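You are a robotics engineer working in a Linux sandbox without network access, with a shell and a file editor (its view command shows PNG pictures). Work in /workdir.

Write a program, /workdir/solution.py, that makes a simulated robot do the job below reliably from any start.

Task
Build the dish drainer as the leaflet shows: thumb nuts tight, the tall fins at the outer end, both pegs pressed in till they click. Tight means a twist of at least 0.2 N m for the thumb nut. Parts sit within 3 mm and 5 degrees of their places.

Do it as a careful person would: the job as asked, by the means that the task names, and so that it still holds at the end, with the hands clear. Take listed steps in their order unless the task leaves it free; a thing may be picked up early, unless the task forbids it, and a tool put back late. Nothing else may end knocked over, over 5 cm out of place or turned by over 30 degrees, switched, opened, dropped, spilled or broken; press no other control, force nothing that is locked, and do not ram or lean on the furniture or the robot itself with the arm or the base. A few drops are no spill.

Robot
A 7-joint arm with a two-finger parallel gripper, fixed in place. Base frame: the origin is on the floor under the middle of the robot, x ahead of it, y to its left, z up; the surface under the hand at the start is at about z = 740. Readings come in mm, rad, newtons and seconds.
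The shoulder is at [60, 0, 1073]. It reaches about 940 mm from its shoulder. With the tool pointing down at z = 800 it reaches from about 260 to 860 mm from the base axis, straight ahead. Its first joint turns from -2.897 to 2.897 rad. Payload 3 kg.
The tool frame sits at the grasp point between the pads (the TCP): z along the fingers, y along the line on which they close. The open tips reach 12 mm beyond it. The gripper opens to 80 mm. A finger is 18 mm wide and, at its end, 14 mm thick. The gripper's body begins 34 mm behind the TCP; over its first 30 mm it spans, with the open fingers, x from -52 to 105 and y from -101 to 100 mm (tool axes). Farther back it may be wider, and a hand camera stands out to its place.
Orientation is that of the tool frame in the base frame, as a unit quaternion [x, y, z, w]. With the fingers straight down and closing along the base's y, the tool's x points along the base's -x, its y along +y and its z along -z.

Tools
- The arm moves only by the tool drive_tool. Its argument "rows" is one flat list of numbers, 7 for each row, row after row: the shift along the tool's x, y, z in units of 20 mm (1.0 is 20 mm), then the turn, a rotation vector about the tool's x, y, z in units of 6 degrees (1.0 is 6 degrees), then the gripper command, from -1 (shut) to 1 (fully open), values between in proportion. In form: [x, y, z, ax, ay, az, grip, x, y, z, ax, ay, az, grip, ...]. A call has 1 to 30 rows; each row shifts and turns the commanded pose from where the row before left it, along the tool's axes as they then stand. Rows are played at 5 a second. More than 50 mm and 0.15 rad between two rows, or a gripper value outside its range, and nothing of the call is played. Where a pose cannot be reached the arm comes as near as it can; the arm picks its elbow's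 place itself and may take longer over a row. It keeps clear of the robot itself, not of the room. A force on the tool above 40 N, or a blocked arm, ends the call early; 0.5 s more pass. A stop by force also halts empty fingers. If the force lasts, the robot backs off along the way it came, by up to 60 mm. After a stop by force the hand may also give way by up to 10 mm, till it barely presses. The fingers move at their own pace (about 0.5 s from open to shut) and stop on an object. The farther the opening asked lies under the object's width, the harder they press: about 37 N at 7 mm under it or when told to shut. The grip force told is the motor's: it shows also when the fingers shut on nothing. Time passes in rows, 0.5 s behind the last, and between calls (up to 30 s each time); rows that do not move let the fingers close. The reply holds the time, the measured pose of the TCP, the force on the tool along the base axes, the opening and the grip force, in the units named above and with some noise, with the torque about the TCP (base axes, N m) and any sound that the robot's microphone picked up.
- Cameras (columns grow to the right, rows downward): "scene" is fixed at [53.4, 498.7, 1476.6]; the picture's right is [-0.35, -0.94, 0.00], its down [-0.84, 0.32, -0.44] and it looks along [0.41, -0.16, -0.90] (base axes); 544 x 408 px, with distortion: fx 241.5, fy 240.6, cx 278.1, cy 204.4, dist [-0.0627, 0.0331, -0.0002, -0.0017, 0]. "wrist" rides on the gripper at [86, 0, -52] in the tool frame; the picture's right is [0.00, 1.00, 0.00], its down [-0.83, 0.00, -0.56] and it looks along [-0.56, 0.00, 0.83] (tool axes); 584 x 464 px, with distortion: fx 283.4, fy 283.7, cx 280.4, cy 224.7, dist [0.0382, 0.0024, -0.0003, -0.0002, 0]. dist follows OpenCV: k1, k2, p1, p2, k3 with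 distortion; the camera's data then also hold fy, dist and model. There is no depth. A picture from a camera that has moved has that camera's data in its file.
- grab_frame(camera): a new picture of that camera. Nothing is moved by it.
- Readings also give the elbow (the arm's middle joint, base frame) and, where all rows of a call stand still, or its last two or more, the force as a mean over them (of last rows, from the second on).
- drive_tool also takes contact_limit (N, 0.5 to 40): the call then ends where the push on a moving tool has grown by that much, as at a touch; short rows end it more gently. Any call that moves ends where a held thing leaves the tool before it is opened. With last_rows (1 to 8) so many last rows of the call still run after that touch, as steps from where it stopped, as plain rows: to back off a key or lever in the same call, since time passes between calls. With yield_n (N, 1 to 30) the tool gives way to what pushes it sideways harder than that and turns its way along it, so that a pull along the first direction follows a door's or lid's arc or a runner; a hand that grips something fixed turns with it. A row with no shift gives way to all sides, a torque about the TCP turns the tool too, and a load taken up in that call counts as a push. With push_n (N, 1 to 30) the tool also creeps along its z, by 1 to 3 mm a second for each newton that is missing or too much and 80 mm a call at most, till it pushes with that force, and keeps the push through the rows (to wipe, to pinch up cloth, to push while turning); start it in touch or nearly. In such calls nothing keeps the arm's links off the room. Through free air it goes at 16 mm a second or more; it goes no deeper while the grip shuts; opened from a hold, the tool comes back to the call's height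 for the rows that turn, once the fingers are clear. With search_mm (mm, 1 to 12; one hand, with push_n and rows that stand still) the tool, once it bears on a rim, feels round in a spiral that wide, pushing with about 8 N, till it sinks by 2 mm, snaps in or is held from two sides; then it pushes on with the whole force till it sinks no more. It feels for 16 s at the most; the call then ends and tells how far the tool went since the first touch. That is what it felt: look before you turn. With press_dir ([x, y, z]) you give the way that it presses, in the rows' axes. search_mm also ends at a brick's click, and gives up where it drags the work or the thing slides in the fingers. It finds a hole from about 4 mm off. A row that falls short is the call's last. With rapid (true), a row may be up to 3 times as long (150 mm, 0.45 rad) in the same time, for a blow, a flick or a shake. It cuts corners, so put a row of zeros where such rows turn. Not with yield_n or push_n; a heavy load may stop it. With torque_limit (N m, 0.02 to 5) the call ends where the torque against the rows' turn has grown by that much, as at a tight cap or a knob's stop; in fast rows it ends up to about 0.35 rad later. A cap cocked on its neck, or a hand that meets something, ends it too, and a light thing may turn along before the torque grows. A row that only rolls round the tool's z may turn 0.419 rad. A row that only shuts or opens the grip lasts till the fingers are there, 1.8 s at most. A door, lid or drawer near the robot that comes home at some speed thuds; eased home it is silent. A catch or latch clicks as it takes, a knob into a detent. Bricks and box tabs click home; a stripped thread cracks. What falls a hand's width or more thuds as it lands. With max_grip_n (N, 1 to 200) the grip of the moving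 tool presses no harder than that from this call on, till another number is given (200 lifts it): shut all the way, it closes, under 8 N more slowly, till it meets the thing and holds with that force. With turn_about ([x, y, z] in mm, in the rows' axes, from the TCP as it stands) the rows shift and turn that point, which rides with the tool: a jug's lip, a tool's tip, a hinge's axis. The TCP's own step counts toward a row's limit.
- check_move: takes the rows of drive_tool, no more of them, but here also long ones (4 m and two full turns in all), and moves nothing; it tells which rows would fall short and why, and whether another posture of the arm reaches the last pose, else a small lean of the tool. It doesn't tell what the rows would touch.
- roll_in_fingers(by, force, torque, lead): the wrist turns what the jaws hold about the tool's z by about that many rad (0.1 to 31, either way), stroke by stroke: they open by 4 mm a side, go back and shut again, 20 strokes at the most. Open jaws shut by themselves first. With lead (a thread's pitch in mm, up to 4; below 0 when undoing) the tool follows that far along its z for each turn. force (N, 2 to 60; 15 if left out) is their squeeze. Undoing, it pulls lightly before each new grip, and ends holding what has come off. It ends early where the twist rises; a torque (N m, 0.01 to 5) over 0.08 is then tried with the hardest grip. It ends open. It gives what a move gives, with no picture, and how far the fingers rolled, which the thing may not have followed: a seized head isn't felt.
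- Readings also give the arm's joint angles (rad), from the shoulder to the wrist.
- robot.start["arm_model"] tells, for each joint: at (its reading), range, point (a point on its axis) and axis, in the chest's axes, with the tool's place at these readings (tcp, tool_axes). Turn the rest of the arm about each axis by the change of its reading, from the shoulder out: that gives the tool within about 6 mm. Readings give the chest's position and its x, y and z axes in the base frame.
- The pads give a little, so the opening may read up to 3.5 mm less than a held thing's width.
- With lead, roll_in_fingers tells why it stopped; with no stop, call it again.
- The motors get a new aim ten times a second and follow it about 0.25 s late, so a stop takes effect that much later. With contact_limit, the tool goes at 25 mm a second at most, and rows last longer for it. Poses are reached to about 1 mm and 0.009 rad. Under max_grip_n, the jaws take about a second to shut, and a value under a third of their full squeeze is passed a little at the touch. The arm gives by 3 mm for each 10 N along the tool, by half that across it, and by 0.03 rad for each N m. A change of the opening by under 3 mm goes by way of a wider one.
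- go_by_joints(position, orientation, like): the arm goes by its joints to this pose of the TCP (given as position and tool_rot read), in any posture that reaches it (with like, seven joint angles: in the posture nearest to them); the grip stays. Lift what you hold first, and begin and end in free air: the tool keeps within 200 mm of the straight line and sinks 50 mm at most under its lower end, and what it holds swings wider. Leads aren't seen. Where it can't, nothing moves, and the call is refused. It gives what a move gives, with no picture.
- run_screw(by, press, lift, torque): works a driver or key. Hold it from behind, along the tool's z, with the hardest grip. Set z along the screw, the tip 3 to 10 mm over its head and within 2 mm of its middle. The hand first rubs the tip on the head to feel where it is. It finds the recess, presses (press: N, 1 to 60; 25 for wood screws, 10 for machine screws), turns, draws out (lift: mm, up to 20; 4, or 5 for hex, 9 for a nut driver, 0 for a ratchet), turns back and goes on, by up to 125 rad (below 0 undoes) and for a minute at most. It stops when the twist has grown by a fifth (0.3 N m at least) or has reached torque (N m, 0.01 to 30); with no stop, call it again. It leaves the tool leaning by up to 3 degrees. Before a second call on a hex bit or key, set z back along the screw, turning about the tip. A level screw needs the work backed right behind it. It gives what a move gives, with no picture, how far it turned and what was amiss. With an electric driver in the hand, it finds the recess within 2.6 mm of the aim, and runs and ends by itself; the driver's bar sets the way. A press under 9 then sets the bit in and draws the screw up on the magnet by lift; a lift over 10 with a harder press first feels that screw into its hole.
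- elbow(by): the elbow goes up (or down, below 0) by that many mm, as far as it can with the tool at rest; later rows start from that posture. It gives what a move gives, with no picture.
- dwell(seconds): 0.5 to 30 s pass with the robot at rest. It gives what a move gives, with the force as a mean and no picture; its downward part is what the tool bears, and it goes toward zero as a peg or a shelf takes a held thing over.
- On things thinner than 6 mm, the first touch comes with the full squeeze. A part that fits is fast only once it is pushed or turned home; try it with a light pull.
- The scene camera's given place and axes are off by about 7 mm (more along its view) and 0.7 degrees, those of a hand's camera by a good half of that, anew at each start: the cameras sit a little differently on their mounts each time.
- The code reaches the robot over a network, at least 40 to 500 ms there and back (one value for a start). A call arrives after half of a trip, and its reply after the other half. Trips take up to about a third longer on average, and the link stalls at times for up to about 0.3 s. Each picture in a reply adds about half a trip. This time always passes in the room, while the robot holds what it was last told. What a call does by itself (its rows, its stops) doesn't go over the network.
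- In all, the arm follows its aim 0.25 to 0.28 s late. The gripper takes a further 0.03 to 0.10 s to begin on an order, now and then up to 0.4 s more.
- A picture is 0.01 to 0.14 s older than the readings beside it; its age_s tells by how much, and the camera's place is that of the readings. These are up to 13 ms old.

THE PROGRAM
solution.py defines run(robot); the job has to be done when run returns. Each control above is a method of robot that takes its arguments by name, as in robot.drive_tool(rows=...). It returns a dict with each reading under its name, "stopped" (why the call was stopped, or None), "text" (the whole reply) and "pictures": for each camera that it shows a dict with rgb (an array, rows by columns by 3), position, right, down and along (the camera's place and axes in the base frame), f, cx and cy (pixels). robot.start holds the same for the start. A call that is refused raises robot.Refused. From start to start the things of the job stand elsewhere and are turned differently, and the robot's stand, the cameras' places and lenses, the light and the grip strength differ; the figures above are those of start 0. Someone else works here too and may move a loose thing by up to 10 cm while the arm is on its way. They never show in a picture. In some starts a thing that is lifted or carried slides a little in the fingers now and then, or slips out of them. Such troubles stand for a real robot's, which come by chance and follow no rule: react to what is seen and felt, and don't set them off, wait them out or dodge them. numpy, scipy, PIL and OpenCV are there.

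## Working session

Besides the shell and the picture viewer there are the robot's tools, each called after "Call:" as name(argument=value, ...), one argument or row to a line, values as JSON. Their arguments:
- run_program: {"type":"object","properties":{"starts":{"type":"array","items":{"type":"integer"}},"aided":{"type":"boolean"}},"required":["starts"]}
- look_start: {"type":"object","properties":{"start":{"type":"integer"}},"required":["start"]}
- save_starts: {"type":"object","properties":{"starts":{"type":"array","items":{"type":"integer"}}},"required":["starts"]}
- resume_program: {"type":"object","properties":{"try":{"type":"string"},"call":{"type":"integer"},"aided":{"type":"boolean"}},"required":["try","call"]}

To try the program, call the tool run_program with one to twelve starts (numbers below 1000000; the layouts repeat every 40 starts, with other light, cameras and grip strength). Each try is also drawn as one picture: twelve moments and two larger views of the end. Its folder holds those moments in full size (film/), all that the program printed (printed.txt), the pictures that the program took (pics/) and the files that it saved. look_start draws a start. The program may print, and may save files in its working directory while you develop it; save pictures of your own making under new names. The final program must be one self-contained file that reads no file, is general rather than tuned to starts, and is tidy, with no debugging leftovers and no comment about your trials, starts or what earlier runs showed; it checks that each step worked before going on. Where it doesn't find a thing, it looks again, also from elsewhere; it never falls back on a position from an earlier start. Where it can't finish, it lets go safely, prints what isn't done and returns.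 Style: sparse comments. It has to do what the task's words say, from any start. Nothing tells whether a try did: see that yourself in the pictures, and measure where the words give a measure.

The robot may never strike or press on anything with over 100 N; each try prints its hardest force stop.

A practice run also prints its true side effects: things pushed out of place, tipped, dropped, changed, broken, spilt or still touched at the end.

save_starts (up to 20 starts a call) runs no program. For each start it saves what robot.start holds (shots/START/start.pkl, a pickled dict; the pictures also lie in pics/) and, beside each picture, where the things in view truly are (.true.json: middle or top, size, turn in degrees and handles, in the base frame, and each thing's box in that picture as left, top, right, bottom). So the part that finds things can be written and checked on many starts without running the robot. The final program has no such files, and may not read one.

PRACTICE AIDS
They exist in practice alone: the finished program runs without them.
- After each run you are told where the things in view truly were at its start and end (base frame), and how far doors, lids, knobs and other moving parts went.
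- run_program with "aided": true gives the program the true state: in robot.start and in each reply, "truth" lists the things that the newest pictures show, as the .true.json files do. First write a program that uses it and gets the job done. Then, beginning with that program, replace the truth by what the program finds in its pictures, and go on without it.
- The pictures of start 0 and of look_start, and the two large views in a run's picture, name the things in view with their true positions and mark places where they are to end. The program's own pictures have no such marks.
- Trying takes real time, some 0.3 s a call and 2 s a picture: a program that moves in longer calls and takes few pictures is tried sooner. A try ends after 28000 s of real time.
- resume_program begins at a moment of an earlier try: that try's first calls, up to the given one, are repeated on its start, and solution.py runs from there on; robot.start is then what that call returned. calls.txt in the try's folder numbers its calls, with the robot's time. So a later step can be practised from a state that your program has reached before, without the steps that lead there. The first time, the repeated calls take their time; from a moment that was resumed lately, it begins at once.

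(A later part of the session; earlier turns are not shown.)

Call:
run_program(
  starts=[164,165,166,167,168,169,170,171,172,173,174,179],
  aided=true,
)

```text
start 164: the program ran to its end; ended at 1313 s after 774 calls; force stops 0; side effects: none; picture: runs/032_start164/film.png
truly, at the start (base frame, mm): drainer slab middle [391.0, 440.0, 765.0], turned -38.0 degrees; notched rail middle [158.0, 396.0, 751.0], turned -76.0 degrees; notched rail middle [323.0, 181.0, 751.0], turned -47.0 degrees; tall plate fin middle [194.0, 836.0, 795.0], turned -79.0 degrees; tall plate fin middle [214.0, 736.0, 795.0], turned -79.0 degrees; tall plate fin middle [221.0, 703.0, 795.0], turned -79.0 degrees; short plate fin middle [200.0, 803.0, 779.0], turned -79.0 degrees; short plate fin middle [207.0, 769.0, 779.0], turned -79.0 degrees; short plate fin middle [227.0, 669.0, 779.0], turned -79.0 degrees; cutlery holder middle [801.0, 222.0, 781.0], turned -126.0 degrees; cutlery divider middle [501.0, 185.0, 809.0], turned -51.0 degrees; thumb nut middle [9.0, 521.0, 748.0], turned 143.0 degrees; thumb nut middle [99.0, 597.0, 748.0], turned -82.0 degrees; thumb nut middle [445.0, 23.0, 748.0], turned -130.0 degrees; thumb nut middle [588.0, -56.0, 748.0], turned -75.0 degrees; drying peg middle [536.0, 141.0, 808.0], turned 129.0 degrees
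truly, at the end (base frame, mm): drainer slab middle [391.0, 438.0, 765.0], turned -38.0 degrees; notched rail middle [306.0, 447.0, 768.0], turned -38.0 degrees; notched rail middle [362.0, 518.0, 768.0], turned -38.0 degrees; tall plate fin middle [324.0, 490.0, 806.0], turned -38.0 degrees; tall plate fin middle [281.0, 523.0, 806.0], turned -38.0 degrees; tall plate fin middle [302.0, 507.0, 806.0], turned -38.0 degrees; short plate fin middle [387.0, 441.0, 790.0], turned -38.0 degrees; short plate fin middle [366.0, 458.0, 790.0], turned -38.0 degrees; short plate fin middle [345.0, 474.0, 790.0], turned -38.0 degrees; cutlery holder middle [513.0, 390.0, 798.0], turned -38.0 degrees; cutlery divider middle [513.0, 390.0, 812.0], turned -38.0 degrees; thumb nut middle [280.0, 581.0, 787.0], turned 82.0 degrees; thumb nut middle [444.0, 454.0, 787.0], turned -129.0 degrees; thumb nut middle [389.0, 382.0, 787.0], turned -116.0 degrees; thumb nut middle [225.0, 510.0, 787.0], turned -14.0 degrees; drying peg middle [433.0, 352.0, 808.0], turned 157.0 degrees
Trying again: something has been moved.
Trying again: something has been moved.
The drainer is built.

start 165: the program ran to its end; ended at 1304 s after 773 calls; force stops 0; side effects: none; picture: runs/032_start165/film.png
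truly, at the start (base frame, mm): drainer slab middle [501.0, 326.0, 765.0], turned -34.0 degrees; notched rail middle [256.0, 282.0, 751.0], turned -36.0 degrees; notched rail middle [480.0, 91.0, 751.0], turned -61.0 degrees; tall plate fin middle [235.0, 693.0, 795.0], turned -61.0 degrees; tall plate fin middle [284.0, 604.0, 795.0], turned -61.0 degrees; tall plate fin middle [301.0, 574.0, 795.0], turned -61.0 degrees; short plate fin middle [251.0, 664.0, 779.0], turned -61.0 degrees; short plate fin middle [268.0, 634.0, 779.0], turned -61.0 degrees; short plate fin middle [317.0, 545.0, 779.0], turned -61.0 degrees; cutlery holder middle [809.0, 110.0, 781.0], turned 161.0 degrees; cutlery divider middle [667.0, 76.0, 809.0], turned -46.0 degrees; thumb nut middle [130.0, 414.0, 748.0], turned 58.0 degrees; thumb nut middle [175.0, 530.0, 748.0], turned 7.0 degrees; thumb nut middle [554.0, -73.0, 748.0], turned 10.0 degrees; thumb nut middle [791.0, -65.0, 748.0], turned 34.0 degrees; drying peg middle [706.0, 36.0, 808.0], turned 134.0 degrees
truly, at the end (base frame, mm): drainer slab middle [500.0, 324.0, 765.0], turned -34.0 degrees; notched rail middle [414.0, 327.0, 768.0], turned -34.0 degrees; notched rail middle [465.0, 402.0, 768.0], turned -34.0 degrees; tall plate fin middle [428.0, 372.0, 806.0], turned -34.0 degrees; tall plate fin middle [406.0, 387.0, 806.0], turned -34.0 degrees; tall plate fin middle [383.0, 401.0, 806.0], turned -34.0 degrees; short plate fin middle [495.0, 327.0, 790.0], turned -34.0 degrees; short plate fin middle [473.0, 342.0, 790.0], turned -34.0 degrees; short plate fin middle [450.0, 357.0, 790.0], turned -34.0 degrees; cutlery holder middle [625.0, 286.0, 798.0], turned 146.0 degrees; cutlery divider middle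 [625.0, 286.0, 812.0], turned -34.0 degrees; thumb nut middle [378.0, 459.0, 787.0], turned 33.0 degrees; thumb nut middle [551.0, 344.0, 787.0], turned -7.0 degrees; thumb nut middle [328.0, 384.0, 787.0], turned 42.0 degrees; thumb nut middle [501.0, 269.0, 787.0], turned -60.0 degrees; drying peg middle [547.0, 243.0, 807.0], turned 146.0 degrees
Trying again: something has been moved.
The drainer is built.

start 166: the program ran to its end; ended at 1335 s after 813 calls; force stops 0; side effects: none; picture: runs/032_start166/film.png
truly, at the start (base frame, mm): drainer slab middle [461.0, 425.0, 765.0], turned -48.0 degrees; notched rail middle [229.0, 425.0, 751.0], turned -26.0 degrees; notched rail middle [382.0, 240.0, 751.0], turned 106.0 degrees; tall plate fin middle [203.0, 777.0, 795.0], turned -55.0 degrees; tall plate fin middle [261.0, 693.0, 795.0], turned -55.0 degrees; tall plate fin middle [280.0, 665.0, 795.0], turned -55.0 degrees; short plate fin middle [222.0, 749.0, 779.0], turned -55.0 degrees; short plate fin middle [242.0, 721.0, 779.0], turned -55.0 degrees; short plate fin middle [299.0, 637.0, 779.0], turned -55.0 degrees; cutlery holder middle [714.0, 172.0, 781.0], turned 70.0 degrees; cutlery divider middle [582.0, 133.0, 809.0], turned -40.0 degrees; thumb nut middle [109.0, 530.0, 748.0], turned -44.0 degrees; thumb nut middle [67.0, 628.0, 748.0], turned -169.0 degrees; thumb nut middle [579.0, 30.0, 748.0], turned 21.0 degrees; thumb nut middle [669.0, -48.0, 748.0], turned 87.0 degrees; drying peg middle [625.0, 97.0, 808.0], turned 140.0 degrees
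truly, at the end (base frame, mm): drainer slab middle [460.0, 424.0, 765.0], turned -48.0 degrees; notched rail middle [446.0, 508.0, 768.0], turned -48.0 degrees; notched rail middle [378.0, 448.0, 768.0], turned 131.0 degrees; tall plate fin middle [403.0, 488.0, 806.0], turned -48.0 degrees; tall plate fin middle [385.0, 508.0, 806.0], turned -48.0 degrees; tall plate fin middle [367.0, 528.0, 806.0], turned -48.0 degrees; short plate fin middle [438.0, 448.0, 790.0], turned -48.0 degrees; short plate fin middle [421.0, 468.0, 790.0], turned -48.0 degrees; short plate fin middle [457.0, 428.0, 790.0], turned -48.0 degrees; cutlery holder middle [571.0, 356.0, 798.0], turned 131.0 degrees; cutlery divider middle [571.0, 356.0, 812.0], turned -49.0 degrees; thumb nut middle [515.0, 429.0, 787.0], turned -22.0 degrees; thumb nut middle [447.0, 370.0, 787.0], turned 72.0 degrees; drying peg middle [486.0, 332.0, 807.0], turned 160.0 degrees; drying peg middle [535.0, 276.0, 808.0], turned 176.0 degrees; peg holder middle [625.0, 97.0, 758.0], turned -40.0 degrees
Trying again: something has been moved.
The drainer is built.

start 167: the program ran to its end; ended at 1333 s after 804 calls; force stops 0; side effects: none; picture: runs/032_start167/film.png
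truly, at the start (base frame, mm): drainer slab middle [370.0, 385.0, 765.0], turned 136.0 degrees; notched rail middle [161.0, 314.0, 751.0], turned -47.0 degrees; notched rail middle [367.0, 181.0, 751.0], turned -49.0 degrees; tall plate fin middle [136.0, 817.0, 795.0], turned -62.0 degrees; tall plate fin middle [183.0, 727.0, 795.0], turned -62.0 degrees; tall plate fin middle [199.0, 696.0, 795.0], turned -62.0 degrees; short plate fin middle [152.0, 787.0, 779.0], turned -62.0 degrees; short plate fin middle [215.0, 666.0, 779.0], turned -62.0 degrees; cutlery holder middle [746.0, 245.0, 781.0], turned -164.0 degrees; cutlery divider middle [618.0, 213.0, 809.0], turned -54.0 degrees; thumb nut middle [553.0, 83.0, 748.0], turned -124.0 degrees; thumb nut middle [551.0, 0.0, 748.0], turned -52.0 degrees; drying peg middle [651.0, 168.0, 808.0], turned 126.0 degrees; drying peg middle [685.0, 123.0, 808.0], turned 126.0 degrees; peg holder middle [651.0, 168.0, 758.0], turned -54.0 degrees; dish drainer leaflet middle [570.0, 542.0, 873.0], turned -49.0 degrees
truly, at the end (base frame, mm): drainer slab middle [368.0, 384.0, 765.0], turned 136.0 degrees; notched rail middle [452.0, 365.0, 768.0], turned 136.0 degrees; notched rail middle [388.0, 302.0, 768.0], turned -44.0 degrees; tall plate fin middle [429.0, 324.0, 806.0], turned -45.0 degrees; tall plate fin middle [449.0, 305.0, 806.0], turned -45.0 degrees; tall plate fin middle [468.0, 286.0, 806.0], turned -45.0 degrees; short plate fin middle [371.0, 380.0, 790.0], turned -45.0 degrees; short plate fin middle [391.0, 361.0, 790.0], turned -45.0 degrees; short plate fin middle [410.0, 343.0, 790.0], turned -45.0 degrees; cutlery holder middle [252.0, 444.0, 798.0], turned 136.0 degrees; cutlery divider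 middle [252.0, 443.0, 812.0], turned -44.0 degrees; thumb nut middle [463.0, 229.0, 787.0], turned 107.0 degrees; thumb nut middle [377.0, 438.0, 787.0], turned 92.0 degrees; thumb nut middle [526.0, 293.0, 787.0], turned -87.0 degrees; thumb nut middle [314.0, 374.0, 787.0], turned -15.0 degrees; drying peg middle [337.0, 474.0, 807.0], turned 166.0 degrees
Trying again: something has been moved.
The drainer is built.

start 168: the program ran to its end; ended at 1571 s after 872 calls; force stops 0; side effects: none; picture: runs/032_start168/film.png
truly, at the start (base frame, mm): drainer slab middle [591.0, 376.0, 765.0], turned -46.0 degrees; notched rail middle [378.0, 308.0, 751.0], turned 103.0 degrees; notched rail middle [571.0, 76.0, 751.0], turned 137.0 degrees; tall plate fin middle [290.0, 669.0, 795.0], turned -27.0 degrees; tall plate fin middle [381.0, 622.0, 795.0], turned -27.0 degrees; tall plate fin middle [411.0, 606.0, 795.0], turned -27.0 degrees; short plate fin middle [320.0, 653.0, 779.0], turned -27.0 degrees; short plate fin middle [351.0, 638.0, 779.0], turned -27.0 degrees; short plate fin middle [441.0, 591.0, 779.0], turned -27.0 degrees; cutlery holder middle [932.0, 213.0, 781.0], turned 112.0 degrees; cutlery divider middle [634.0, 141.0, 809.0], turned -53.0 degrees; thumb nut middle [231.0, 409.0, 748.0], turned 118.0 degrees; thumb nut middle [290.0, 492.0, 748.0], turned -66.0 degrees; thumb nut middle [669.0, -34.0, 748.0], turned -158.0 degrees; thumb nut middle [751.0, -1.0, 748.0], turned -51.0 degrees; drying peg middle [667.0, 96.0, 808.0], turned 127.0 degrees
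truly, at the end (base frame, mm): drainer slab middle [590.0, 375.0, 765.0], turned -46.0 degrees; notched rail middle [507.0, 396.0, 768.0], turned 134.0 degrees; notched rail middle [571.0, 458.0, 768.0], turned -46.0 degrees; tall plate fin middle [530.0, 437.0, 806.0], turned -46.0 degrees; tall plate fin middle [511.0, 456.0, 806.0], turned -46.0 degrees; tall plate fin middle [492.0, 475.0, 806.0], turned -46.0 degrees; short plate fin middle [567.0, 399.0, 790.0], turned -46.0 degrees; short plate fin middle [548.0, 418.0, 790.0], turned -46.0 degrees; short plate fin middle [586.0, 379.0, 790.0], turned -46.0 degrees; cutlery holder middle [704.0, 312.0, 798.0], turned 134.0 degrees; cutlery divider middle [704.0, 312.0, 812.0], turned -46.0 degrees; thumb nut middle [435.0, 471.0, 787.0], turned 79.0 degrees; thumb nut middle [580.0, 321.0, 787.0], turned 177.0 degrees; thumb nut middle [644.0, 383.0, 787.0], turned -153.0 degrees; drying peg middle [671.0, 231.0, 808.0], turned 134.0 degrees; drying peg middle [619.0, 286.0, 807.0], turned 148.0 degrees
The drainer is built.

start 169: the program ran to its end; ended at 2830 s after 2098 calls; force stops 0; side effects: none; picture: runs/032_start169/film.png
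truly, at the start (base frame, mm): drainer slab middle [573.0, 306.0, 765.0], turned -44.0 degrees; notched rail middle [295.0, 346.0, 751.0], turned -56.0 degrees; notched rail middle [554.0, 131.0, 751.0], turned -50.0 degrees; tall plate fin middle [249.0, 601.0, 795.0], turned -35.0 degrees; tall plate fin middle [333.0, 542.0, 795.0], turned -35.0 degrees; tall plate fin middle [361.0, 523.0, 795.0], turned -35.0 degrees; short plate fin middle [277.0, 581.0, 779.0], turned -35.0 degrees; short plate fin middle [305.0, 562.0, 779.0], turned -35.0 degrees; short plate fin middle [389.0, 503.0, 779.0], turned -35.0 degrees; cutlery holder middle [886.0, 258.0, 781.0], turned 70.0 degrees; cutlery divider middle [771.0, 76.0, 809.0], turned -43.0 degrees; thumb nut middle [146.0, 420.0, 748.0], turned 48.0 degrees; thumb nut middle [115.0, 467.0, 748.0], turned 130.0 degrees; thumb nut middle [611.0, -53.0, 748.0], turned -162.0 degrees; thumb nut middle [697.0, -28.0, 748.0], turned -144.0 degrees; drying peg middle [812.0, 38.0, 808.0], turned 137.0 degrees
truly, at the end (base frame, mm): drainer slab middle [573.0, 305.0, 765.0], turned -44.0 degrees; notched rail middle [490.0, 323.0, 768.0], turned -44.0 degrees; notched rail middle [552.0, 387.0, 768.0], turned 136.0 degrees; tall plate fin middle [511.0, 364.0, 806.0], turned -44.0 degrees; tall plate fin middle [492.0, 383.0, 806.0], turned -44.0 degrees; tall plate fin middle [472.0, 401.0, 806.0], turned -44.0 degrees; short plate fin middle [569.0, 309.0, 790.0], turned -44.0 degrees; short plate fin middle [550.0, 327.0, 790.0], turned -44.0 degrees; short plate fin middle [530.0, 346.0, 790.0], turned -44.0 degrees; cutlery holder middle [690.0, 245.0, 798.0], turned 136.0 degrees; cutlery divider middle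 [691.0, 244.0, 812.0], turned -44.0 degrees; thumb nut middle [628.0, 315.0, 787.0], turned -34.0 degrees; thumb nut middle [477.0, 459.0, 787.0], turned 64.0 degrees; thumb nut middle [415.0, 394.0, 787.0], turned -126.0 degrees; thumb nut middle [565.0, 250.0, 787.0], turned -137.0 degrees; drying peg middle [661.0, 164.0, 807.0], turned 151.0 degrees
Trying again: the divider did not go in.
Trying again: the divider did not go in.
Trying again: the divider did not go in.
Trying again: the divider did not go in.
Trying again: the divider did not go in.
Trying again: the divider did not go in.
Trying again: the divider did not go in.
Trying again: the divider did not go in.
The drainer is built.

start 170: the program ran to its end; ended at 1507 s after 755 calls; force stops 0; side effects: none; picture: runs/032_start170/film.png
truly, at the start (base frame, mm): drainer slab middle [507.0, 362.0, 765.0], turned -44.0 degrees; notched rail middle [405.0, 154.0, 751.0], turned 140.0 degrees; notched rail middle [457.0, 178.0, 751.0], turned -48.0 degrees; tall plate fin middle [271.0, 745.0, 795.0], turned -60.0 degrees; tall plate fin middle [322.0, 656.0, 795.0], turned -60.0 degrees; tall plate fin middle [339.0, 627.0, 795.0], turned -60.0 degrees; short plate fin middle [288.0, 715.0, 779.0], turned -60.0 degrees; short plate fin middle [305.0, 686.0, 779.0], turned -60.0 degrees; short plate fin middle [356.0, 597.0, 779.0], turned -60.0 degrees; cutlery holder middle [821.0, 137.0, 781.0], turned -45.0 degrees; cutlery divider middle [687.0, 90.0, 809.0], turned -39.0 degrees; thumb nut middle [213.0, 469.0, 748.0], turned 19.0 degrees; thumb nut middle [133.0, 433.0, 748.0], turned 19.0 degrees; thumb nut middle [569.0, 24.0, 748.0], turned 48.0 degrees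; thumb nut middle [622.0, -20.0, 748.0], turned 7.0 degrees; drying peg middle [731.0, 55.0, 808.0], turned 141.0 degrees
truly, at the end (base frame, mm): drainer slab middle [506.0, 361.0, 765.0], turned -44.0 degrees; notched rail middle [423.0, 380.0, 768.0], turned -44.0 degrees; notched rail middle [485.0, 444.0, 768.0], turned -44.0 degrees; tall plate fin middle [444.0, 421.0, 806.0], turned -44.0 degrees; tall plate fin middle [425.0, 440.0, 806.0], turned -44.0 degrees; tall plate fin middle [406.0, 459.0, 806.0], turned -44.0 degrees; short plate fin middle [502.0, 365.0, 790.0], turned -44.0 degrees; short plate fin middle [483.0, 384.0, 790.0], turned -44.0 degrees; short plate fin middle [463.0, 403.0, 790.0], turned -44.0 degrees; cutlery holder middle [621.0, 301.0, 798.0], turned 135.0 degrees; cutlery divider middle [621.0, 301.0, 812.0], turned -45.0 degrees; thumb nut middle [348.0, 452.0, 787.0], turned -23.0 degrees; thumb nut middle [497.0, 306.0, 787.0], turned -54.0 degrees; thumb nut middle [560.0, 371.0, 787.0], turned 50.0 degrees; drying peg middle [592.0, 219.0, 807.0], turned 166.0 degrees; drying peg middle [538.0, 272.0, 807.0], turned 166.0 degrees
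The drainer is built.

start 171: the program ran to its end; ended at 1572 s after 952 calls; force stops 1, the hardest at 40 N; side effects: none; picture: runs/032_start171/film.png
truly, at the start (base frame, mm): drainer slab middle [604.0, 136.0, 765.0], turned -94.0 degrees; notched rail middle [450.0, 351.0, 751.0], turned -99.0 degrees; notched rail middle [413.0, 3.0, 751.0], turned -112.0 degrees; tall plate fin middle [566.0, 574.0, 795.0], turned -62.0 degrees; tall plate fin middle [614.0, 484.0, 795.0], turned -62.0 degrees; tall plate fin middle [630.0, 454.0, 795.0], turned -62.0 degrees; short plate fin middle [582.0, 544.0, 779.0], turned -62.0 degrees; short plate fin middle [598.0, 514.0, 779.0], turned -62.0 degrees; short plate fin middle [645.0, 424.0, 779.0], turned -62.0 degrees; cutlery holder middle [783.0, -199.0, 781.0], turned 143.0 degrees; cutlery divider middle [510.0, -162.0, 809.0], turned -87.0 degrees; thumb nut middle [346.0, 394.0, 748.0], turned 64.0 degrees; thumb nut middle [359.0, 494.0, 748.0], turned -119.0 degrees; thumb nut middle [430.0, -251.0, 748.0], turned 36.0 degrees; thumb nut middle [400.0, -312.0, 748.0], turned -108.0 degrees; drying peg middle [513.0, -218.0, 808.0], turned 93.0 degrees
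truly, at the end (base frame, mm): drainer slab middle [602.0, 137.0, 765.0], turned -94.0 degrees; notched rail middle [562.0, 213.0, 768.0], turned -94.0 degrees; notched rail middle [652.0, 206.0, 768.0], turned -94.0 degrees; tall plate fin middle [609.0, 223.0, 806.0], turned -94.0 degrees; tall plate fin middle [610.0, 250.0, 806.0], turned -94.0 degrees; tall plate fin middle [612.0, 276.0, 806.0], turned -94.0 degrees; short plate fin middle [602.0, 142.0, 790.0], turned -94.0 degrees; short plate fin middle [604.0, 169.0, 790.0], turned -94.0 degrees; short plate fin middle [607.0, 196.0, 790.0], turned -94.0 degrees; cutlery holder middle [631.0, 9.0, 798.0], turned -94.0 degrees; cutlery divider middle [631.0, 9.0, 812.0], turned -94.0 degrees; thumb nut middle [645.0, 102.0, 787.0], turned 36.0 degrees; thumb nut middle [555.0, 108.0, 787.0], turned -94.0 degrees; drying peg middle [549.0, -20.0, 808.0], turned 116.0 degrees; drying peg middle [555.0, 55.0, 808.0], turned 130.0 degrees; dish drainer leaflet middle [827.0, 97.0, 873.0], turned -89.0 degrees
Trying again: the tall fin slipped out of the fingers.
Trying again: the short fin slipped out of the fingers.
Trying again: the short fin could not be picked up.
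The drainer is built.

start 172: the program ran to its end; ended at 1270 s after 835 calls; force stops 0; side effects: none; picture: runs/032_start172/film.png
truly, at the start (base frame, mm): drainer slab middle [583.0, 347.0, 765.0], turned -46.0 degrees; notched rail middle [512.0, 589.0, 751.0], turned -40.0 degrees; notched rail middle [417.0, 277.0, 751.0], turned 146.0 degrees; tall plate fin middle [280.0, 641.0, 795.0], turned -40.0 degrees; tall plate fin middle [358.0, 575.0, 795.0], turned -40.0 degrees; tall plate fin middle [384.0, 553.0, 795.0], turned -40.0 degrees; short plate fin middle [306.0, 619.0, 779.0], turned -40.0 degrees; short plate fin middle [332.0, 597.0, 779.0], turned -40.0 degrees; short plate fin middle [410.0, 531.0, 779.0], turned -40.0 degrees; cutlery holder middle [614.0, 79.0, 781.0], turned 87.0 degrees; cutlery divider middle [757.0, 166.0, 809.0], turned -41.0 degrees; thumb nut middle [208.0, 453.0, 748.0], turned -45.0 degrees; thumb nut middle [249.0, 418.0, 748.0], turned 139.0 degrees; thumb nut middle [686.0, -20.0, 748.0], turned 108.0 degrees; thumb nut middle [897.0, 51.0, 748.0], turned -72.0 degrees; drying peg middle [799.0, 129.0, 808.0], turned 139.0 degrees
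truly, at the end (base frame, mm): drainer slab middle [582.0, 346.0, 765.0], turned -46.0 degrees; notched rail middle [564.0, 430.0, 768.0], turned -46.0 degrees; notched rail middle [499.0, 367.0, 768.0], turned 134.0 degrees; tall plate fin middle [522.0, 408.0, 806.0], turned -46.0 degrees; tall plate fin middle [503.0, 427.0, 806.0], turned -46.0 degrees; tall plate fin middle [484.0, 446.0, 806.0], turned -46.0 degrees; short plate fin middle [559.0, 369.0, 790.0], turned -46.0 degrees; short plate fin middle [541.0, 389.0, 790.0], turned -46.0 degrees; short plate fin middle [578.0, 350.0, 790.0], turned -46.0 degrees; cutlery holder middle [695.0, 283.0, 798.0], turned -46.0 degrees; cutlery divider middle [695.0, 283.0, 812.0], turned -46.0 degrees; thumb nut middle [427.0, 441.0, 787.0], turned -71.0 degrees; thumb nut middle [572.0, 292.0, 787.0], turned 37.0 degrees; thumb nut middle [636.0, 354.0, 787.0], turned 111.0 degrees; drying peg middle [611.0, 256.0, 807.0], turned 147.0 degrees; drying peg middle [663.0, 202.0, 808.0], turned 147.0 degrees
The drainer is built.

start 173: the program ran to its end; ended at 1219 s after 778 calls; force stops 0; side effects: none; picture: runs/032_start173/film.png
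truly, at the start (base frame, mm): drainer slab middle [492.0, 369.0, 765.0], turned -44.0 degrees; notched rail middle [333.0, 316.0, 751.0], turned -53.0 degrees; notched rail middle [378.0, 152.0, 751.0], turned -40.0 degrees; tall plate fin middle [192.0, 735.0, 795.0], turned -57.0 degrees; tall plate fin middle [248.0, 650.0, 795.0], turned -57.0 degrees; tall plate fin middle [267.0, 621.0, 795.0], turned -57.0 degrees; short plate fin middle [211.0, 706.0, 779.0], turned -57.0 degrees; short plate fin middle [230.0, 678.0, 779.0], turned -57.0 degrees; short plate fin middle [286.0, 593.0, 779.0], turned -57.0 degrees; cutlery holder middle [797.0, 55.0, 781.0], turned -134.0 degrees; cutlery divider middle [614.0, 68.0, 809.0], turned -69.0 degrees; thumb nut middle [151.0, 380.0, 748.0], turned 169.0 degrees; thumb nut middle [171.0, 451.0, 748.0], turned 54.0 degrees; thumb nut middle [522.0, 87.0, 748.0], turned -141.0 degrees; thumb nut middle [591.0, -109.0, 748.0], turned -7.0 degrees; drying peg middle [634.0, 16.0, 808.0], turned 111.0 degrees
truly, at the end (base frame, mm): drainer slab middle [490.0, 367.0, 765.0], turned -44.0 degrees; notched rail middle [406.0, 386.0, 768.0], turned -44.0 degrees; notched rail middle [470.0, 450.0, 768.0], turned 136.0 degrees; tall plate fin middle [429.0, 427.0, 806.0], turned -45.0 degrees; tall plate fin middle [410.0, 446.0, 806.0], turned -45.0 degrees; tall plate fin middle [390.0, 465.0, 806.0], turned -45.0 degrees; short plate fin middle [487.0, 371.0, 790.0], turned -44.0 degrees; short plate fin middle [467.0, 390.0, 790.0], turned -45.0 degrees; short plate fin middle [448.0, 409.0, 790.0], turned -45.0 degrees; cutlery holder middle [606.0, 307.0, 798.0], turned -44.0 degrees; cutlery divider middle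 [606.0, 307.0, 812.0], turned -44.0 degrees; thumb nut middle [545.0, 377.0, 787.0], turned -91.0 degrees; thumb nut middle [482.0, 313.0, 787.0], turned -3.0 degrees; drying peg middle [522.0, 278.0, 807.0], turned 136.0 degrees; drying peg middle [576.0, 225.0, 807.0], turned 136.0 degrees; dish drainer leaflet middle [659.0, 499.0, 873.0], turned -49.0 degrees
The drainer is built.

start 174: the program ran to its end; ended at 1259 s after 757 calls; force stops 0; side effects: none; picture: runs/032_start174/film.png
truly, at the start (base frame, mm): drainer slab middle [410.0, 440.0, 765.0], turned -43.0 degrees; notched rail middle [206.0, 406.0, 751.0], turned -32.0 degrees; notched rail middle [294.0, 200.0, 751.0], turned -38.0 degrees; tall plate fin middle [100.0, 766.0, 795.0], turned -58.0 degrees; tall plate fin middle [154.0, 679.0, 795.0], turned -58.0 degrees; tall plate fin middle [172.0, 650.0, 795.0], turned -58.0 degrees; short plate fin middle [118.0, 737.0, 779.0], turned -58.0 degrees; short plate fin middle [136.0, 708.0, 779.0], turned -58.0 degrees; short plate fin middle [190.0, 622.0, 779.0], turned -58.0 degrees; cutlery holder middle [739.0, 324.0, 781.0], turned 18.0 degrees; cutlery divider middle [529.0, 196.0, 809.0], turned -51.0 degrees; thumb nut middle [92.0, 530.0, 748.0], turned 148.0 degrees; thumb nut middle [40.0, 602.0, 748.0], turned -134.0 degrees; thumb nut middle [433.0, 127.0, 748.0], turned -114.0 degrees; thumb nut middle [503.0, -33.0, 748.0], turned -18.0 degrees; drying peg middle [565.0, 153.0, 808.0], turned 129.0 degrees
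truly, at the end (base frame, mm): drainer slab middle [410.0, 437.0, 765.0], turned -43.0 degrees; notched rail middle [327.0, 454.0, 768.0], turned -43.0 degrees; notched rail middle [388.0, 519.0, 768.0], turned -43.0 degrees; tall plate fin middle [348.0, 495.0, 806.0], turned -43.0 degrees; tall plate fin middle [328.0, 514.0, 806.0], turned -43.0 degrees; tall plate fin middle [308.0, 532.0, 806.0], turned -43.0 degrees; short plate fin middle [406.0, 441.0, 790.0], turned -43.0 degrees; short plate fin middle [387.0, 459.0, 790.0], turned -43.0 degrees; short plate fin middle [367.0, 478.0, 790.0], turned -43.0 degrees; cutlery holder middle [527.0, 379.0, 798.0], turned 137.0 degrees; cutlery divider middle [526.0, 379.0, 812.0], turned -43.0 degrees; thumb nut middle [403.0, 382.0, 787.0], turned 88.0 degrees; thumb nut middle [464.0, 448.0, 787.0], turned -125.0 degrees; thumb nut middle [312.0, 590.0, 787.0], turned -25.0 degrees; thumb nut middle [251.0, 524.0, 787.0], turned 32.0 degrees; drying peg middle [444.0, 349.0, 808.0], turned 153.0 degrees
Trying again: the nut slipped out of the fingers.
The drainer is built.

start 179: the program ran to its end; ended at 1614 s after 854 calls; force stops 0; side effects: none; picture: runs/032_start179/film.png
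truly, at the start (base frame, mm): drainer slab middle [580.0, 384.0, 765.0], turned -39.0 degrees; notched rail middle [370.0, 328.0, 751.0], turned 138.0 degrees; notched rail middle [560.0, 172.0, 751.0], turned -53.0 degrees; tall plate fin middle [271.0, 678.0, 795.0], turned -34.0 degrees; tall plate fin middle [356.0, 621.0, 795.0], turned -34.0 degrees; tall plate fin middle [384.0, 602.0, 795.0], turned -34.0 degrees; short plate fin middle [299.0, 659.0, 779.0], turned -34.0 degrees; short plate fin middle [327.0, 640.0, 779.0], turned -34.0 degrees; short plate fin middle [412.0, 583.0, 779.0], turned -34.0 degrees; cutlery holder middle [930.0, 166.0, 781.0], turned 153.0 degrees; cutlery divider middle [755.0, 137.0, 809.0], turned -42.0 degrees; thumb nut middle [303.0, 478.0, 748.0], turned 53.0 degrees; thumb nut middle [158.0, 572.0, 748.0], turned 43.0 degrees; thumb nut middle [510.0, 107.0, 748.0], turned 92.0 degrees; thumb nut middle [741.0, -89.0, 748.0], turned -30.0 degrees; drying peg middle [797.0, 100.0, 808.0], turned 138.0 degrees
truly, at the end (base frame, mm): drainer slab middle [580.0, 382.0, 765.0], turned -39.0 degrees; notched rail middle [495.0, 392.0, 768.0], turned 141.0 degrees; notched rail middle [551.0, 462.0, 768.0], turned -39.0 degrees; tall plate fin middle [513.0, 436.0, 806.0], turned -39.0 degrees; tall plate fin middle [492.0, 453.0, 806.0], turned -39.0 degrees; tall plate fin middle [470.0, 469.0, 806.0], turned -39.0 degrees; short plate fin middle [554.0, 402.0, 790.0], turned -39.0 degrees; short plate fin middle [533.0, 419.0, 790.0], turned -39.0 degrees; short plate fin middle [575.0, 385.0, 790.0], turned -39.0 degrees; cutlery holder middle [700.0, 333.0, 798.0], turned 141.0 degrees; cutlery divider middle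 [700.0, 333.0, 812.0], turned -39.0 degrees; thumb nut middle [633.0, 397.0, 787.0], turned -27.0 degrees; thumb nut middle [576.0, 327.0, 787.0], turned -7.0 degrees; thumb nut middle [414.0, 457.0, 787.0], turned -5.0 degrees; drying peg middle [620.0, 296.0, 807.0], turned 155.0 degrees; drying peg middle [678.0, 249.0, 808.0], turned 156.0 degrees
Trying again: the short fin slipped out of the fingers.
The drainer is built.
```

```bash
cd /workdir; python3 tmp/jd.py 032; python3 tmp/sm.py 032 2>/dev/null | cut -c1-170 | head -120
```

```text
032_start164 15 
032_start165 15 
032_start166 15 
032_start167 16 
032_start168 16 notched1 [-1.2 -1.5 -0.2] t0 y0; tall0 [-0.6 -1.9 -0.2] t0 y0
032_start169 16 cutlery0 [ 2.7 -1.   0.5] t0 y0
032_start170 15 
032_start171 15 
032_start172 15 
032_start173 16 
032_start174 15 
032_start179 15 
== 032_start164 1313 END
   rail  025  74 GONE rail [157.3 395.8 751.3]
   rail  038  108 fallen rail [209 345 751] up [0 0 10] 0.92 0.95
   tall fi 514  902 seen 0.91 [-0.2 -0.1 0 0 0 -4 ]
   tall fi 522  915 in hand 0.86 0.92 0.72 0.81 0.78 [-2.7 -0.2 -0.1 0.3 -0.1 -0.1]
   short f 586 1020 GONE short fin [226.5 669.9 779.3]
   short f 586 1020 GONE short fin [206.6 769.4 779.1]
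   short f 586 1020 GONE short fin [200.1 807.5 779.2]
   short f 586 1020 GONE rack [209.8 753.2 752.2]
   short f 593 1031 rack [205.6 780.7 752 ] ['s', 's', 's']
== 032_start165 1303 END
   nut  166  317 GONE nut [129.9 414.7 748.4]
   nut  180  349 fallen nut [163 468 748] up [0 0 10] 0.93 1.06
   nut  298  546 in hand 0.12 0.10 0.68 0.16 0.70 [-0.9 0 3.4 0 1.7 0 ]
   short f 624 1076 in hand 0.75 0.82 0.84 0.67 0.79 [-0.1 0.1 3.5 0 -0.2 0 ]
== 032_start166 1334 END
   nut  066  143 GONE nut [108.7 531.4 748.5]
   nut  079  173 fallen nut [139 621 748] up [0 0 10] 0.95 1.04
== 032_start167 1333 END
   rail  025  74 GONE rail [162.3 313.3 751.4]
   rail  039  107 fallen rail [195 266 752] up [0 0 10] 0.96 1.01
   tall fi 517  903 down [-0.8 0.8 9.8] [0.9 0.2 1.1] in row 4: the force on the tool 
   tall fi 555  962 down [-0.4 1 10.8] [-0.6 -0.5 0 ] in row 3: the force on the tool 
   short f 619 1054 in hand 0.36 0.38 0.86 0.42 0.83 [0 0.1 12 -0.1 0.1 0.1]
   short f 670 1152 down [-0.7 -0.2 -0.6] [ 1 -0.2 -1 ] in row 6: the force on the tool 
== 032_start168 1571 END
   short f 654 1201 down [ 0.6 0 4.9] [0.1 1.4 0.6] in row 5: the force on the tool 
   short f 734 1318 sits short fin [-1.5 0.3 4.8 -0.1 3.1 0 ] 0.82
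   short f 734 1318 WARN nudge short fin [-1.6 1.7 0 ] True
   holder  756 1369 in hand 0.64 0.62 0.57 0.56 0.75 [ 3.4 0.2 -4.4 -0.1 -3.8 0.2]
   holder  756 1390 down [1.2 0.3 4 ] [0.6 0.1 0.7] in row 8: the force on the tool 
== 032_start169 2830 END
   holder  661 1070 seen 0.59 [ 1.5 -0.3 -0.1 0 0 -3.4]
   holder  669 1098 down [0.9 0.7 8.7] [ 0.1 -0.4 -0.1] in row 4: the force on the tool 
   holder  697 1118 sits holder [ 0.7 0.7 0.8 -0.1 0 0 ] 0.46
   divider 708 1151 down [ 0.8 0.6 63 ] [ 0 0.1 -0.1] in row 5: the force on the tool 
   divider 796 1287 SETBACK the divider did not go in
   divider 796 1287 to stand [773 77 758] up [0 0 1] tool [41 0 0]
   divider 857 1332 down [ 0.5 1.6 63.1] [ 0.8 0.9 -0.6] in row 4: the force on the tool 
   divider 945 1469 SETBACK the divider did not go in
   divider 945 1469 to stand [773 77 758] up [0 0 1] tool [40 0 -0]
   divider 006 1513 down [ 0.5 0.5 61.7] [ 0.3 -0.6 -1.3] in row 5: the force on the tool 
   divider 094 1648 SETBACK the divider did not go in
   divider 094 1648 to stand [773 77 758] up [0 0 1] tool [40 0 -0]
   divider 155 1694 down [ 1 1.1 62.2] [0.1 0.1 0.3] in row 5: the force on the tool 
   divider 243 1831 SETBACK the divider did not go in
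   divider 243 1831 to stand [773 77 758] up [0 0 1] tool [40 0 0]
   divider 304 1876 down [ 0.9 0.7 61.2] [-0.1 -0.1 0.1] in row 5: the force on the tool 
   divider 392 2012 SETBACK the divider did not go in
   divider 392 2012 to stand [773 77 758] up [0 0 1] tool [40 0 -0]
   divider 453 2056 down [ 1.3 0.4 61.9] [-0.3 -0.5 -0.1] in row 5: the force on the tool 
   divider 541 2192 SETBACK the divider did not go in
   divider 541 2192 to stand [773 77 758] up [0 0 1] tool [40 0 -0]
   divider 602 2236 down [ 0.9 0.6 62.1] [-0.6 0.5 -0.8] in row 5: the force on the tool 
   divider 690 2372 SETBACK the divider did not go in
   divider 690 2372 to stand [773 77 758] up [0 0 1] tool [40 0 -0]
   divider 751 2417 down [0 0.9 62.4] [-0.5 0.2 -0.1] in row 5: the force on the tool 
   divider 839 2553 SETBACK the divider did not go in
   divider 839 2553 to stand [773 77 758] up [0 0 1] tool [40 0 -1]
   divider 900 2599 down [ 0.2 0.7 61.8] [-1 0.2 -1.4] in row 5: the force on the tool 
== 032_start170 1506 END
   short f 569 1176 down [0 -1.4 7.6] [ 0.4 0.5 -1.1] in row 4: the force on the tool 
== 032_start171 1572 END
   rail  048  115 WARN STOP drive_tool {'max_grip_n': 200} stopped in row 1: the force on the tool passed its limit at 40 N (the readings are f
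   tall fi 581 934 SLIP [613.5 485.3 869.9]
   tall fi 597  959 fallen tall fin [615 486 796] up [ 0 0 10] 0.92 0.75
   short f 699 1129 SLIP [629.5 260 944.7]
   short f 718 1156 fallen short fin [612 379 759] up [-8.9 0 4.5] 0.94 0.92
   short f 722 1178 SETBACK the short fin could not be picked up
   short f 740 1209 fallen short fin [619 364 751] up [-9.8 0 1.7] 0.82 0.70
   short f 764 1269 fallen short fin [505 395 751] up [-10 -0.8 0.2] 0.86 0.95
   short f 770 1287 move holder [6, 6, 6, 6, 6]
   holder  774 1307 to None [395 262 740] up [0 0 1] tool [51 0 0]
   short f 792 1345 to holder [395 227 822] up [0 0 1] tool [ 58 46 -29]
   short f 817 1398 down [0 -0.1 5.4] [ 1.2 0.5 -0.8] in row 5: the force on the tool 
== 032_start172 1270 END
== 032_start173 1219 END
   short f 590  937 in hand 0.62 0.90 0.90 0.54 0.83 [-0.3 0 6.3 0 -0.5 0 ]
   short f 659 1040 sits short fin [-1.7 0.3 2.1 0 3.8 -0.2] 0.88
   short f 659 1040 WARN nudge short fin [-2.1 2.1 0 ] True
== 032_start174 1258 END
   nut  166 323 SLIP [448.7 248.6 856.6]
   nut  184  351 fallen nut [441 166 748] up [0 0 10] 0.92 1.04
   divider 673 1139 seen 0.90 [-1.8 -4.3 0 0 0 0.3]
== 032_start179 1613 END
   tall fi 633 1199 in hand 0.61 0.91 0.90 0.54 0.79 [-0.9 -0.2 4.7 0 0.9 -0.2]
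   short f 676 1290 SLIP [298.5 659.6 839 ]
   short f 692 1319 fallen short fin [299 660 780] up [ 0 0 10] 0.87 0.70
   short f 727 1389 in hand 0.56 0.91 0.85 0.51 0.77 [-1 -0.2 4.9 0 1.1 -0.2]
   holder  744 1421 seen 0.67 [-4.7 1.9 -0.4 0 0 0 ]
```

```bash
cd /workdir && grep -n "pick holder" runs/032_start169/log.txt; awk '/pick holder/{f=1} f' runs/032_start169/log.txt | cut -c1-150 | head -130
```

```text
289:1064 pick holder [889.9 258.7 781. ] w 3 at [48.  0. 74.] tool [-31. -12. -21.] cost 5
1064 pick holder [889.9 258.7 781. ] w 3 at [48.  0. 74.] tool [-31. -12. -21.] cost 5
1070   [p0661]
1070   seen 0.59 [ 1.5 -0.3 -0.1  0.   0.  -3.4]
1073   [p0663]
1073   seen 0.61 [-0.3  1.  -0.  -0.  -0.  -0. ]
1077   width 2.7 [ 0.5 -0.7  0.6] [0.4 1.1 0.2 0.  0.2 0. ] None
1079   to slab [691. 246. 757.] up [0. 0. 1.] tool [ 29.  11. -21.]
1082   [p0669]
1082   in hand 0.84 0.78 0.74 0.76 0.82 [-0.1 -0.1 -0.3  0.  -0.1 -0.1]
1082   slab [-0.2 -0.   0. ] 0.82 91
1087   down [0.3 0.3 8.9] [-0.4 -0.7 -0.1] in row 6: the force on the tool 
1088   down [0.4 0.3 8.9] [-0.3  0.3  0.9] in row 3: the force on the tool 
1092   down [-0.5  1.1  8.8] [-0.2  0.3 -0.2] in row 4: the force on the tool 
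1095   down [ 0.3 -0.9  8.5] [-0.3  0.1  0.3] in row 4: the force on the tool 
1098   down [0.9 0.7 8.7] [ 0.1 -0.4 -0.1] in row 4: the force on the tool 
1101   down [-0.9  0.3  8.7] [ 0.   0.1 -0.8] in row 4: the force on the tool 
1104   down [ 2.  -0.9  8.7] [0.3 0.  0.1] in row 5: the force on the tool 
1108   down [0.1 1.5 8.7] [-0.7  0.3  0.1] in row 5: the force on the tool 
1114   search
1114   down [2.3 4.9 2.1] [ 0.3 -0.4  0.7] in row 5: it sank and bears agai
1118   [p0697]
1118   slab [0.1 0.5 0.1] 0.93 74
1118   sits holder [ 0.7  0.7  0.8 -0.1 -0.  -0. ] 0.46
1118 pick divider [772.7  75.8 809. ] w 5 at [ 0.  0. 94.] tool [40.  0.  0.] cost 0
1120   elbow 39 -> 0 [-0.2  0.4 -0.2 -0.2 -0.1 -0.1] None
1122   [p0700]
1122   seen 0.88 [-0.8 -0.4 -0.  -0.   0.   0.3]
1124   [p0702]
1124   seen 0.91 [0.1 0.2 0.  0.  0.  0.3]
1128   width 4.4 [ 0.  -0.5  1. ] [ 0.1 -0.2 -0.7 -0.   0.1 -0.2] None
1131   to slab [691. 247. 760.] up [0. 0. 1.] tool [25.  0.  0.]
1134   [p0708]
1134   in hand 0.94 0.91 0.86 0.86 0.75 [-0.6  0.  -0.5 -0.  -0.4  0. ]
1134   slab [-0.1  0.   0.1] 0.87 115
1140   down [ 0.4  0.2 62. ] [-0.5  0.2  0.4] in row 14: the force on the tool
1142   down [ 0.1 -0.1 61.6] [0.5 0.1 1.2] in row 4: the force on the tool 
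1145   down [-0.7  0.6 63.9] [-0.7 -0.1  0.1] in row 4: the force on the tool 
1148   down [ 0.8 -0.2 63.1] [-0.1 -0.9  0.8] in row 5: the force on the tool 
1151   down [ 0.8  0.6 63. ] [ 0.   0.1 -0.1] in row 5: the force on the tool 
1155   down [-0.5 -0.6 63.8] [ 0.7  0.1 -0.6] in row 5: the force on the tool 
1158   down [ 1.2 -0.5 63.2] [-0.2 -0.2 -0.9] in row 5: the force on the tool 
1161   down [-0.2  0.9 63.6] [0.3 0.5 0. ] in row 5: the force on the tool 
1165   down [-0.6 -1.  62.2] [-0.5 -0.4 -0.7] in row 5: the force on the tool 
1169   down [ 1.7  0.  62.3] [-0.3  0.4 -0.7] in row 6: the force on the tool 
1172   down [-1.4  1.  62.2] [-0.1  0.7  0.2] in row 5: the force on the tool 
1176   down [ 1.1 -1.7 59.7] [-0.3  0.8 -0.3] in row 6: the force on the tool 
1179   down [ 0.8  1.6 63. ] [0. 0. 0.] in row 4: the force on the tool 
1182   down [-1.6 -0.9 61.8] [ 0.9  0.4 -0.5] in row 5: the force on the tool 
1186   [p0752]
1186   in hand 0.97 0.92 0.87 0.87 0.74 [-0.1 -0.  -0.1 -0.   0.2  0. ]
1186   slab [ 0.1 -0.2 -0. ] 0.97 114
1192   down [ 0.3  0.  61.8] [ 0.1 -0.3 -0.4] in row 13: the force on the tool
1194   down [ 0.6 -0.3 61.3] [-0.1 -0.3  0.3] in row 4: the force on the tool 
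1197   down [-0.2  0.8 63. ] [-0.4  0.2 -0.2] in row 5: the force on the tool 
1200   down [ 0.6 -1.3 60.9] [0.  0.4 0.3] in row 6: the force on the tool 
1204   down [ 0.6  0.5 63.4] [-0.4  0.  -0.6] in row 4: the force on the tool 
1207   down [-1.5  0.1 64. ] [ 0.2 -0.5 -0.6] in row 5: the force on the tool 
1210   down [ 2.1 -1.4 62.1] [-0.6  0.4  0.2] in row 6: the force on the tool 
1213   down [-0.5  2.1 64. ] [ 0.3 -0.1 -0.2] in row 4: the force on the tool 
1217   down [-0.9 -1.8 61.9] [-1.3  1.4  0.6] in row 6: the force on the tool 
1220   down [ 2.5  0.5 61.9] [ 0.5 -0.3 -0.1] in row 5: the force on the tool 
1224   down [-1.6  0.5 63.4] [ 0.5 -0.4 -0.6] in row 5: the force on the tool 
1227   down [ 1.7 -2.7 61.3] [ 0.2  1.  -0.4] in row 6: the force on the tool 
1230   down [ 0.3  2.5 63.4] [ 0.5 -1.1 -0.3] in row 4: the force on the tool 
1234   down [-2.  -1.4 62. ] [ 0.4 -0.6  0. ] in row 7: the force on the tool 
1238   [p0796]
1238   in hand 0.95 0.92 0.85 0.87 0.76 [-0.1 -0.   0.  -0.1  0.1  0. ]
1238   slab [-0.  0.  0.] 0.97 114
1242   down [ 0.5  0.4 83.5] [-0.1 -0.2  1.4] in row 3: the force on the tool 
1243   down [ 0.   0.2 83.4] [0.8 0.3 0.5] in row 3: the force on the tool 
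1248   down [-0.4  1.1 63.6] [-0.1  1.1 -0.8] in row 14: the force on the tool
1252   down [ 0.6 -1.3 62.8] [ 0.5 -0.7  0. ] in row 6: the force on the tool 
1255   down [ 1.3  1.1 63.4] [ 0.1 -0.1 -0.1] in row 4: the force on the tool 
1258   down [-1.6 -0.2 63.4] [0.4 0.6 1.1] in row 5: the force on the tool 
1262   down [ 3.  -1.2 61.1] [-0.5 -0.1  0.2] in row 6: the force on the tool 
1265   down [-0.4  2.6 63.6] [-1.1 -0.3  0.6] in row 4: the force on the tool 
1268   down [-1.2 -2.3 62.6] [ 0.  -0.1  0.6] in row 6: the force on the tool 
1272   down [ 2.5  0.3 60.6] [-0.7  0.7 -0.6] in row 6: the force on the tool 
1275   down [-2.4  1.3 63. ] [0.3 0.3 0.9] in row 4: the force on the tool 
1279   down [ 1.2 -3.  60.4] [ 0.1 -0.2  0. ] in row 6: the force on the tool 
1282   down [ 1.3  2.4 63.3] [ 0.5 -0.4  0. ] in row 4: the force on the tool 
1285   down [-2.6 -0.9 63.1] [-0.3  0.6 -0.1] in row 5: the force on the tool 
1287   SETBACK the divider did not go in
1287   to stand [773.  77. 758.] up [0. 0. 1.] tool [41. -0.  0.]
1290   [p0840]
1290   in hand 0.99 0.91 0.89 0.91 0.76 [-0.1 -0.  -0.   0.1  0.1  0. ]
1290   stand [-0.1 -0.3 -0.3] 0.93 112
1297   down [ 0.1  0.3 -0.2] [-1.1  0.   0.2] in row 13: the force on the tool
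1301 pick divider [772.6  76.7 809. ] w 5 at [ 0.  0. 94.] tool [40.  0.  0.] cost 0
1302   [p0849]
1302   seen 0.93 [-0.1  1.5 -0.   0.   0.   0.1]
1305   [p0851]
1305   seen 0.91 [ 0.1 -0.3 -0.   0.   0.  -0. ]
1309   width 4.6 [-0.2  0.4 -0.6] [-0.4 -0.   0.1 -0.5  0.  -0. ] None
1312   lifted True 4.6 [ 0.1 -0.2 -0.1]
1312   to slab [691. 247. 760.] up [0. 0. 1.] tool [25.  0. -0.]
1314   [p0857]
1314   in hand 0.95 0.92 0.86 0.87 0.73 [-0.1  0.  -0.1  0.   0.   0. ]
1314   slab [0.1 0.  0. ] 0.97 115
1321   down [ 0.2  0.3 62.6] [0.2 0.7 0.2] in row 13: the force on the tool
1322   down [ 0.3 -0.1 62. ] [-0.7  0.   0.1] in row 4: the force on the tool 
1326   down [-0.6 -0.3 62.7] [-0.1  0.2 -0.8] in row 4: the force on the tool 
1329   down [-0.1 -0.9 62. ] [ 0.6 -0.2 -0.3] in row 5: the force on the tool 
1332   down [ 0.5  1.6 63.1] [ 0.8  0.9 -0.6] in row 4: the force on the tool 
1336   down [-0.8 -0.  61.6] [-0.4 -0.5 -0.8] in row 6: the force on the tool 
1340   down [ 1.6 -0.7 60.5] [ 0.6 -0.4 -0.3] in row 6: the force on the tool 
1343   down [ 0.1  0.9 61.2] [-1.   0.4  0.3] in row 5: the force on the tool 
1346   down [-0.9 -1.  60.6] [0.3 0.  0.1] in row 6: the force on the tool 
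1350   down [ 2.  -0.2 60.3] [ 0.3 -1.4  0.3] in row 6: the force on the tool 
1353   down [-1.6  0.5 61.9] [ 0.4  0.6 -0.2] in row 4: the force on the tool 
1357   down [ 0.3 -2.  60.2] [-0.4  0.9 -0.5] in row 6: the force on the tool 
1360   down [ 1.1  1.9 63.2] [-0.2 -0.4  0.2] in row 4: the force on the tool 
1363   down [-1.9 -0.8 61.9] [-0.8  0.  -0.6] in row 6: the force on the tool 
1367   [p0901]
1367   in hand 0.97 0.94 0.88 0.90 0.74 [-0.1  0.  -0.1 -0.   0.3  0. ]
1367   slab [ 0.1 -0.   0. ] 0.95 113
1371   down [ 0.2  0.5 83. ] [-0.1  0.6  0.4] in row 4: the force on the tool 
1372   down [ 0.4  0.4 83. ] [-0.2 -1.1  2. ] in row 3: the force on the tool 
1378   down [-0.4  0.5 62.4] [ 0.1  0.1 -0.5] in row 15: the force on the tool
1382   down [ 0.2 -1.1 60.7] [ 0.7  0.5 -0.4] in row 6: the force on the tool 
1384   down [ 0.8  1.3 63.1] [-0.6 -0.8  0.4] in row 4: the force on the tool 
1388   down [-1.2 -0.1 62.6] [ 0.1 -0.2 -0.7] in row 6: the force on the tool 
1391   down [ 1.6 -1.3 61.4] [ 0.9 -0.2  0.9] in row 5: the force on the tool 
1395   down [-0.3  1.8 62.7] [0.1 0.4 0.3] in row 4: the force on the tool 
1398   down [-0.9 -1.6 63.2] [0.5 0.1 0. ] in row 5: the force on the tool 
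1401   down [ 2.   0.5 61.7] [-0.2  0.1 -0.5] in row 5: the force on the tool 
1405   down [-1.8  0.9 63.2] [-1.1 -0.5 -0.3] in row 4: the force on the tool 
1408   down [ 0.7 -2.6 61.2] [-0.2  0.3 -0.1] in row 5: the force on the tool 
1411   down [ 0.6  2.5 62.6] [-0.4 -0.5 -0.5] in row 4: the force on the tool 
1415   down [-2.1 -1.1 61.5] [ 0.4 -0.1 -0.1] in row 6: the force on the tool 
```

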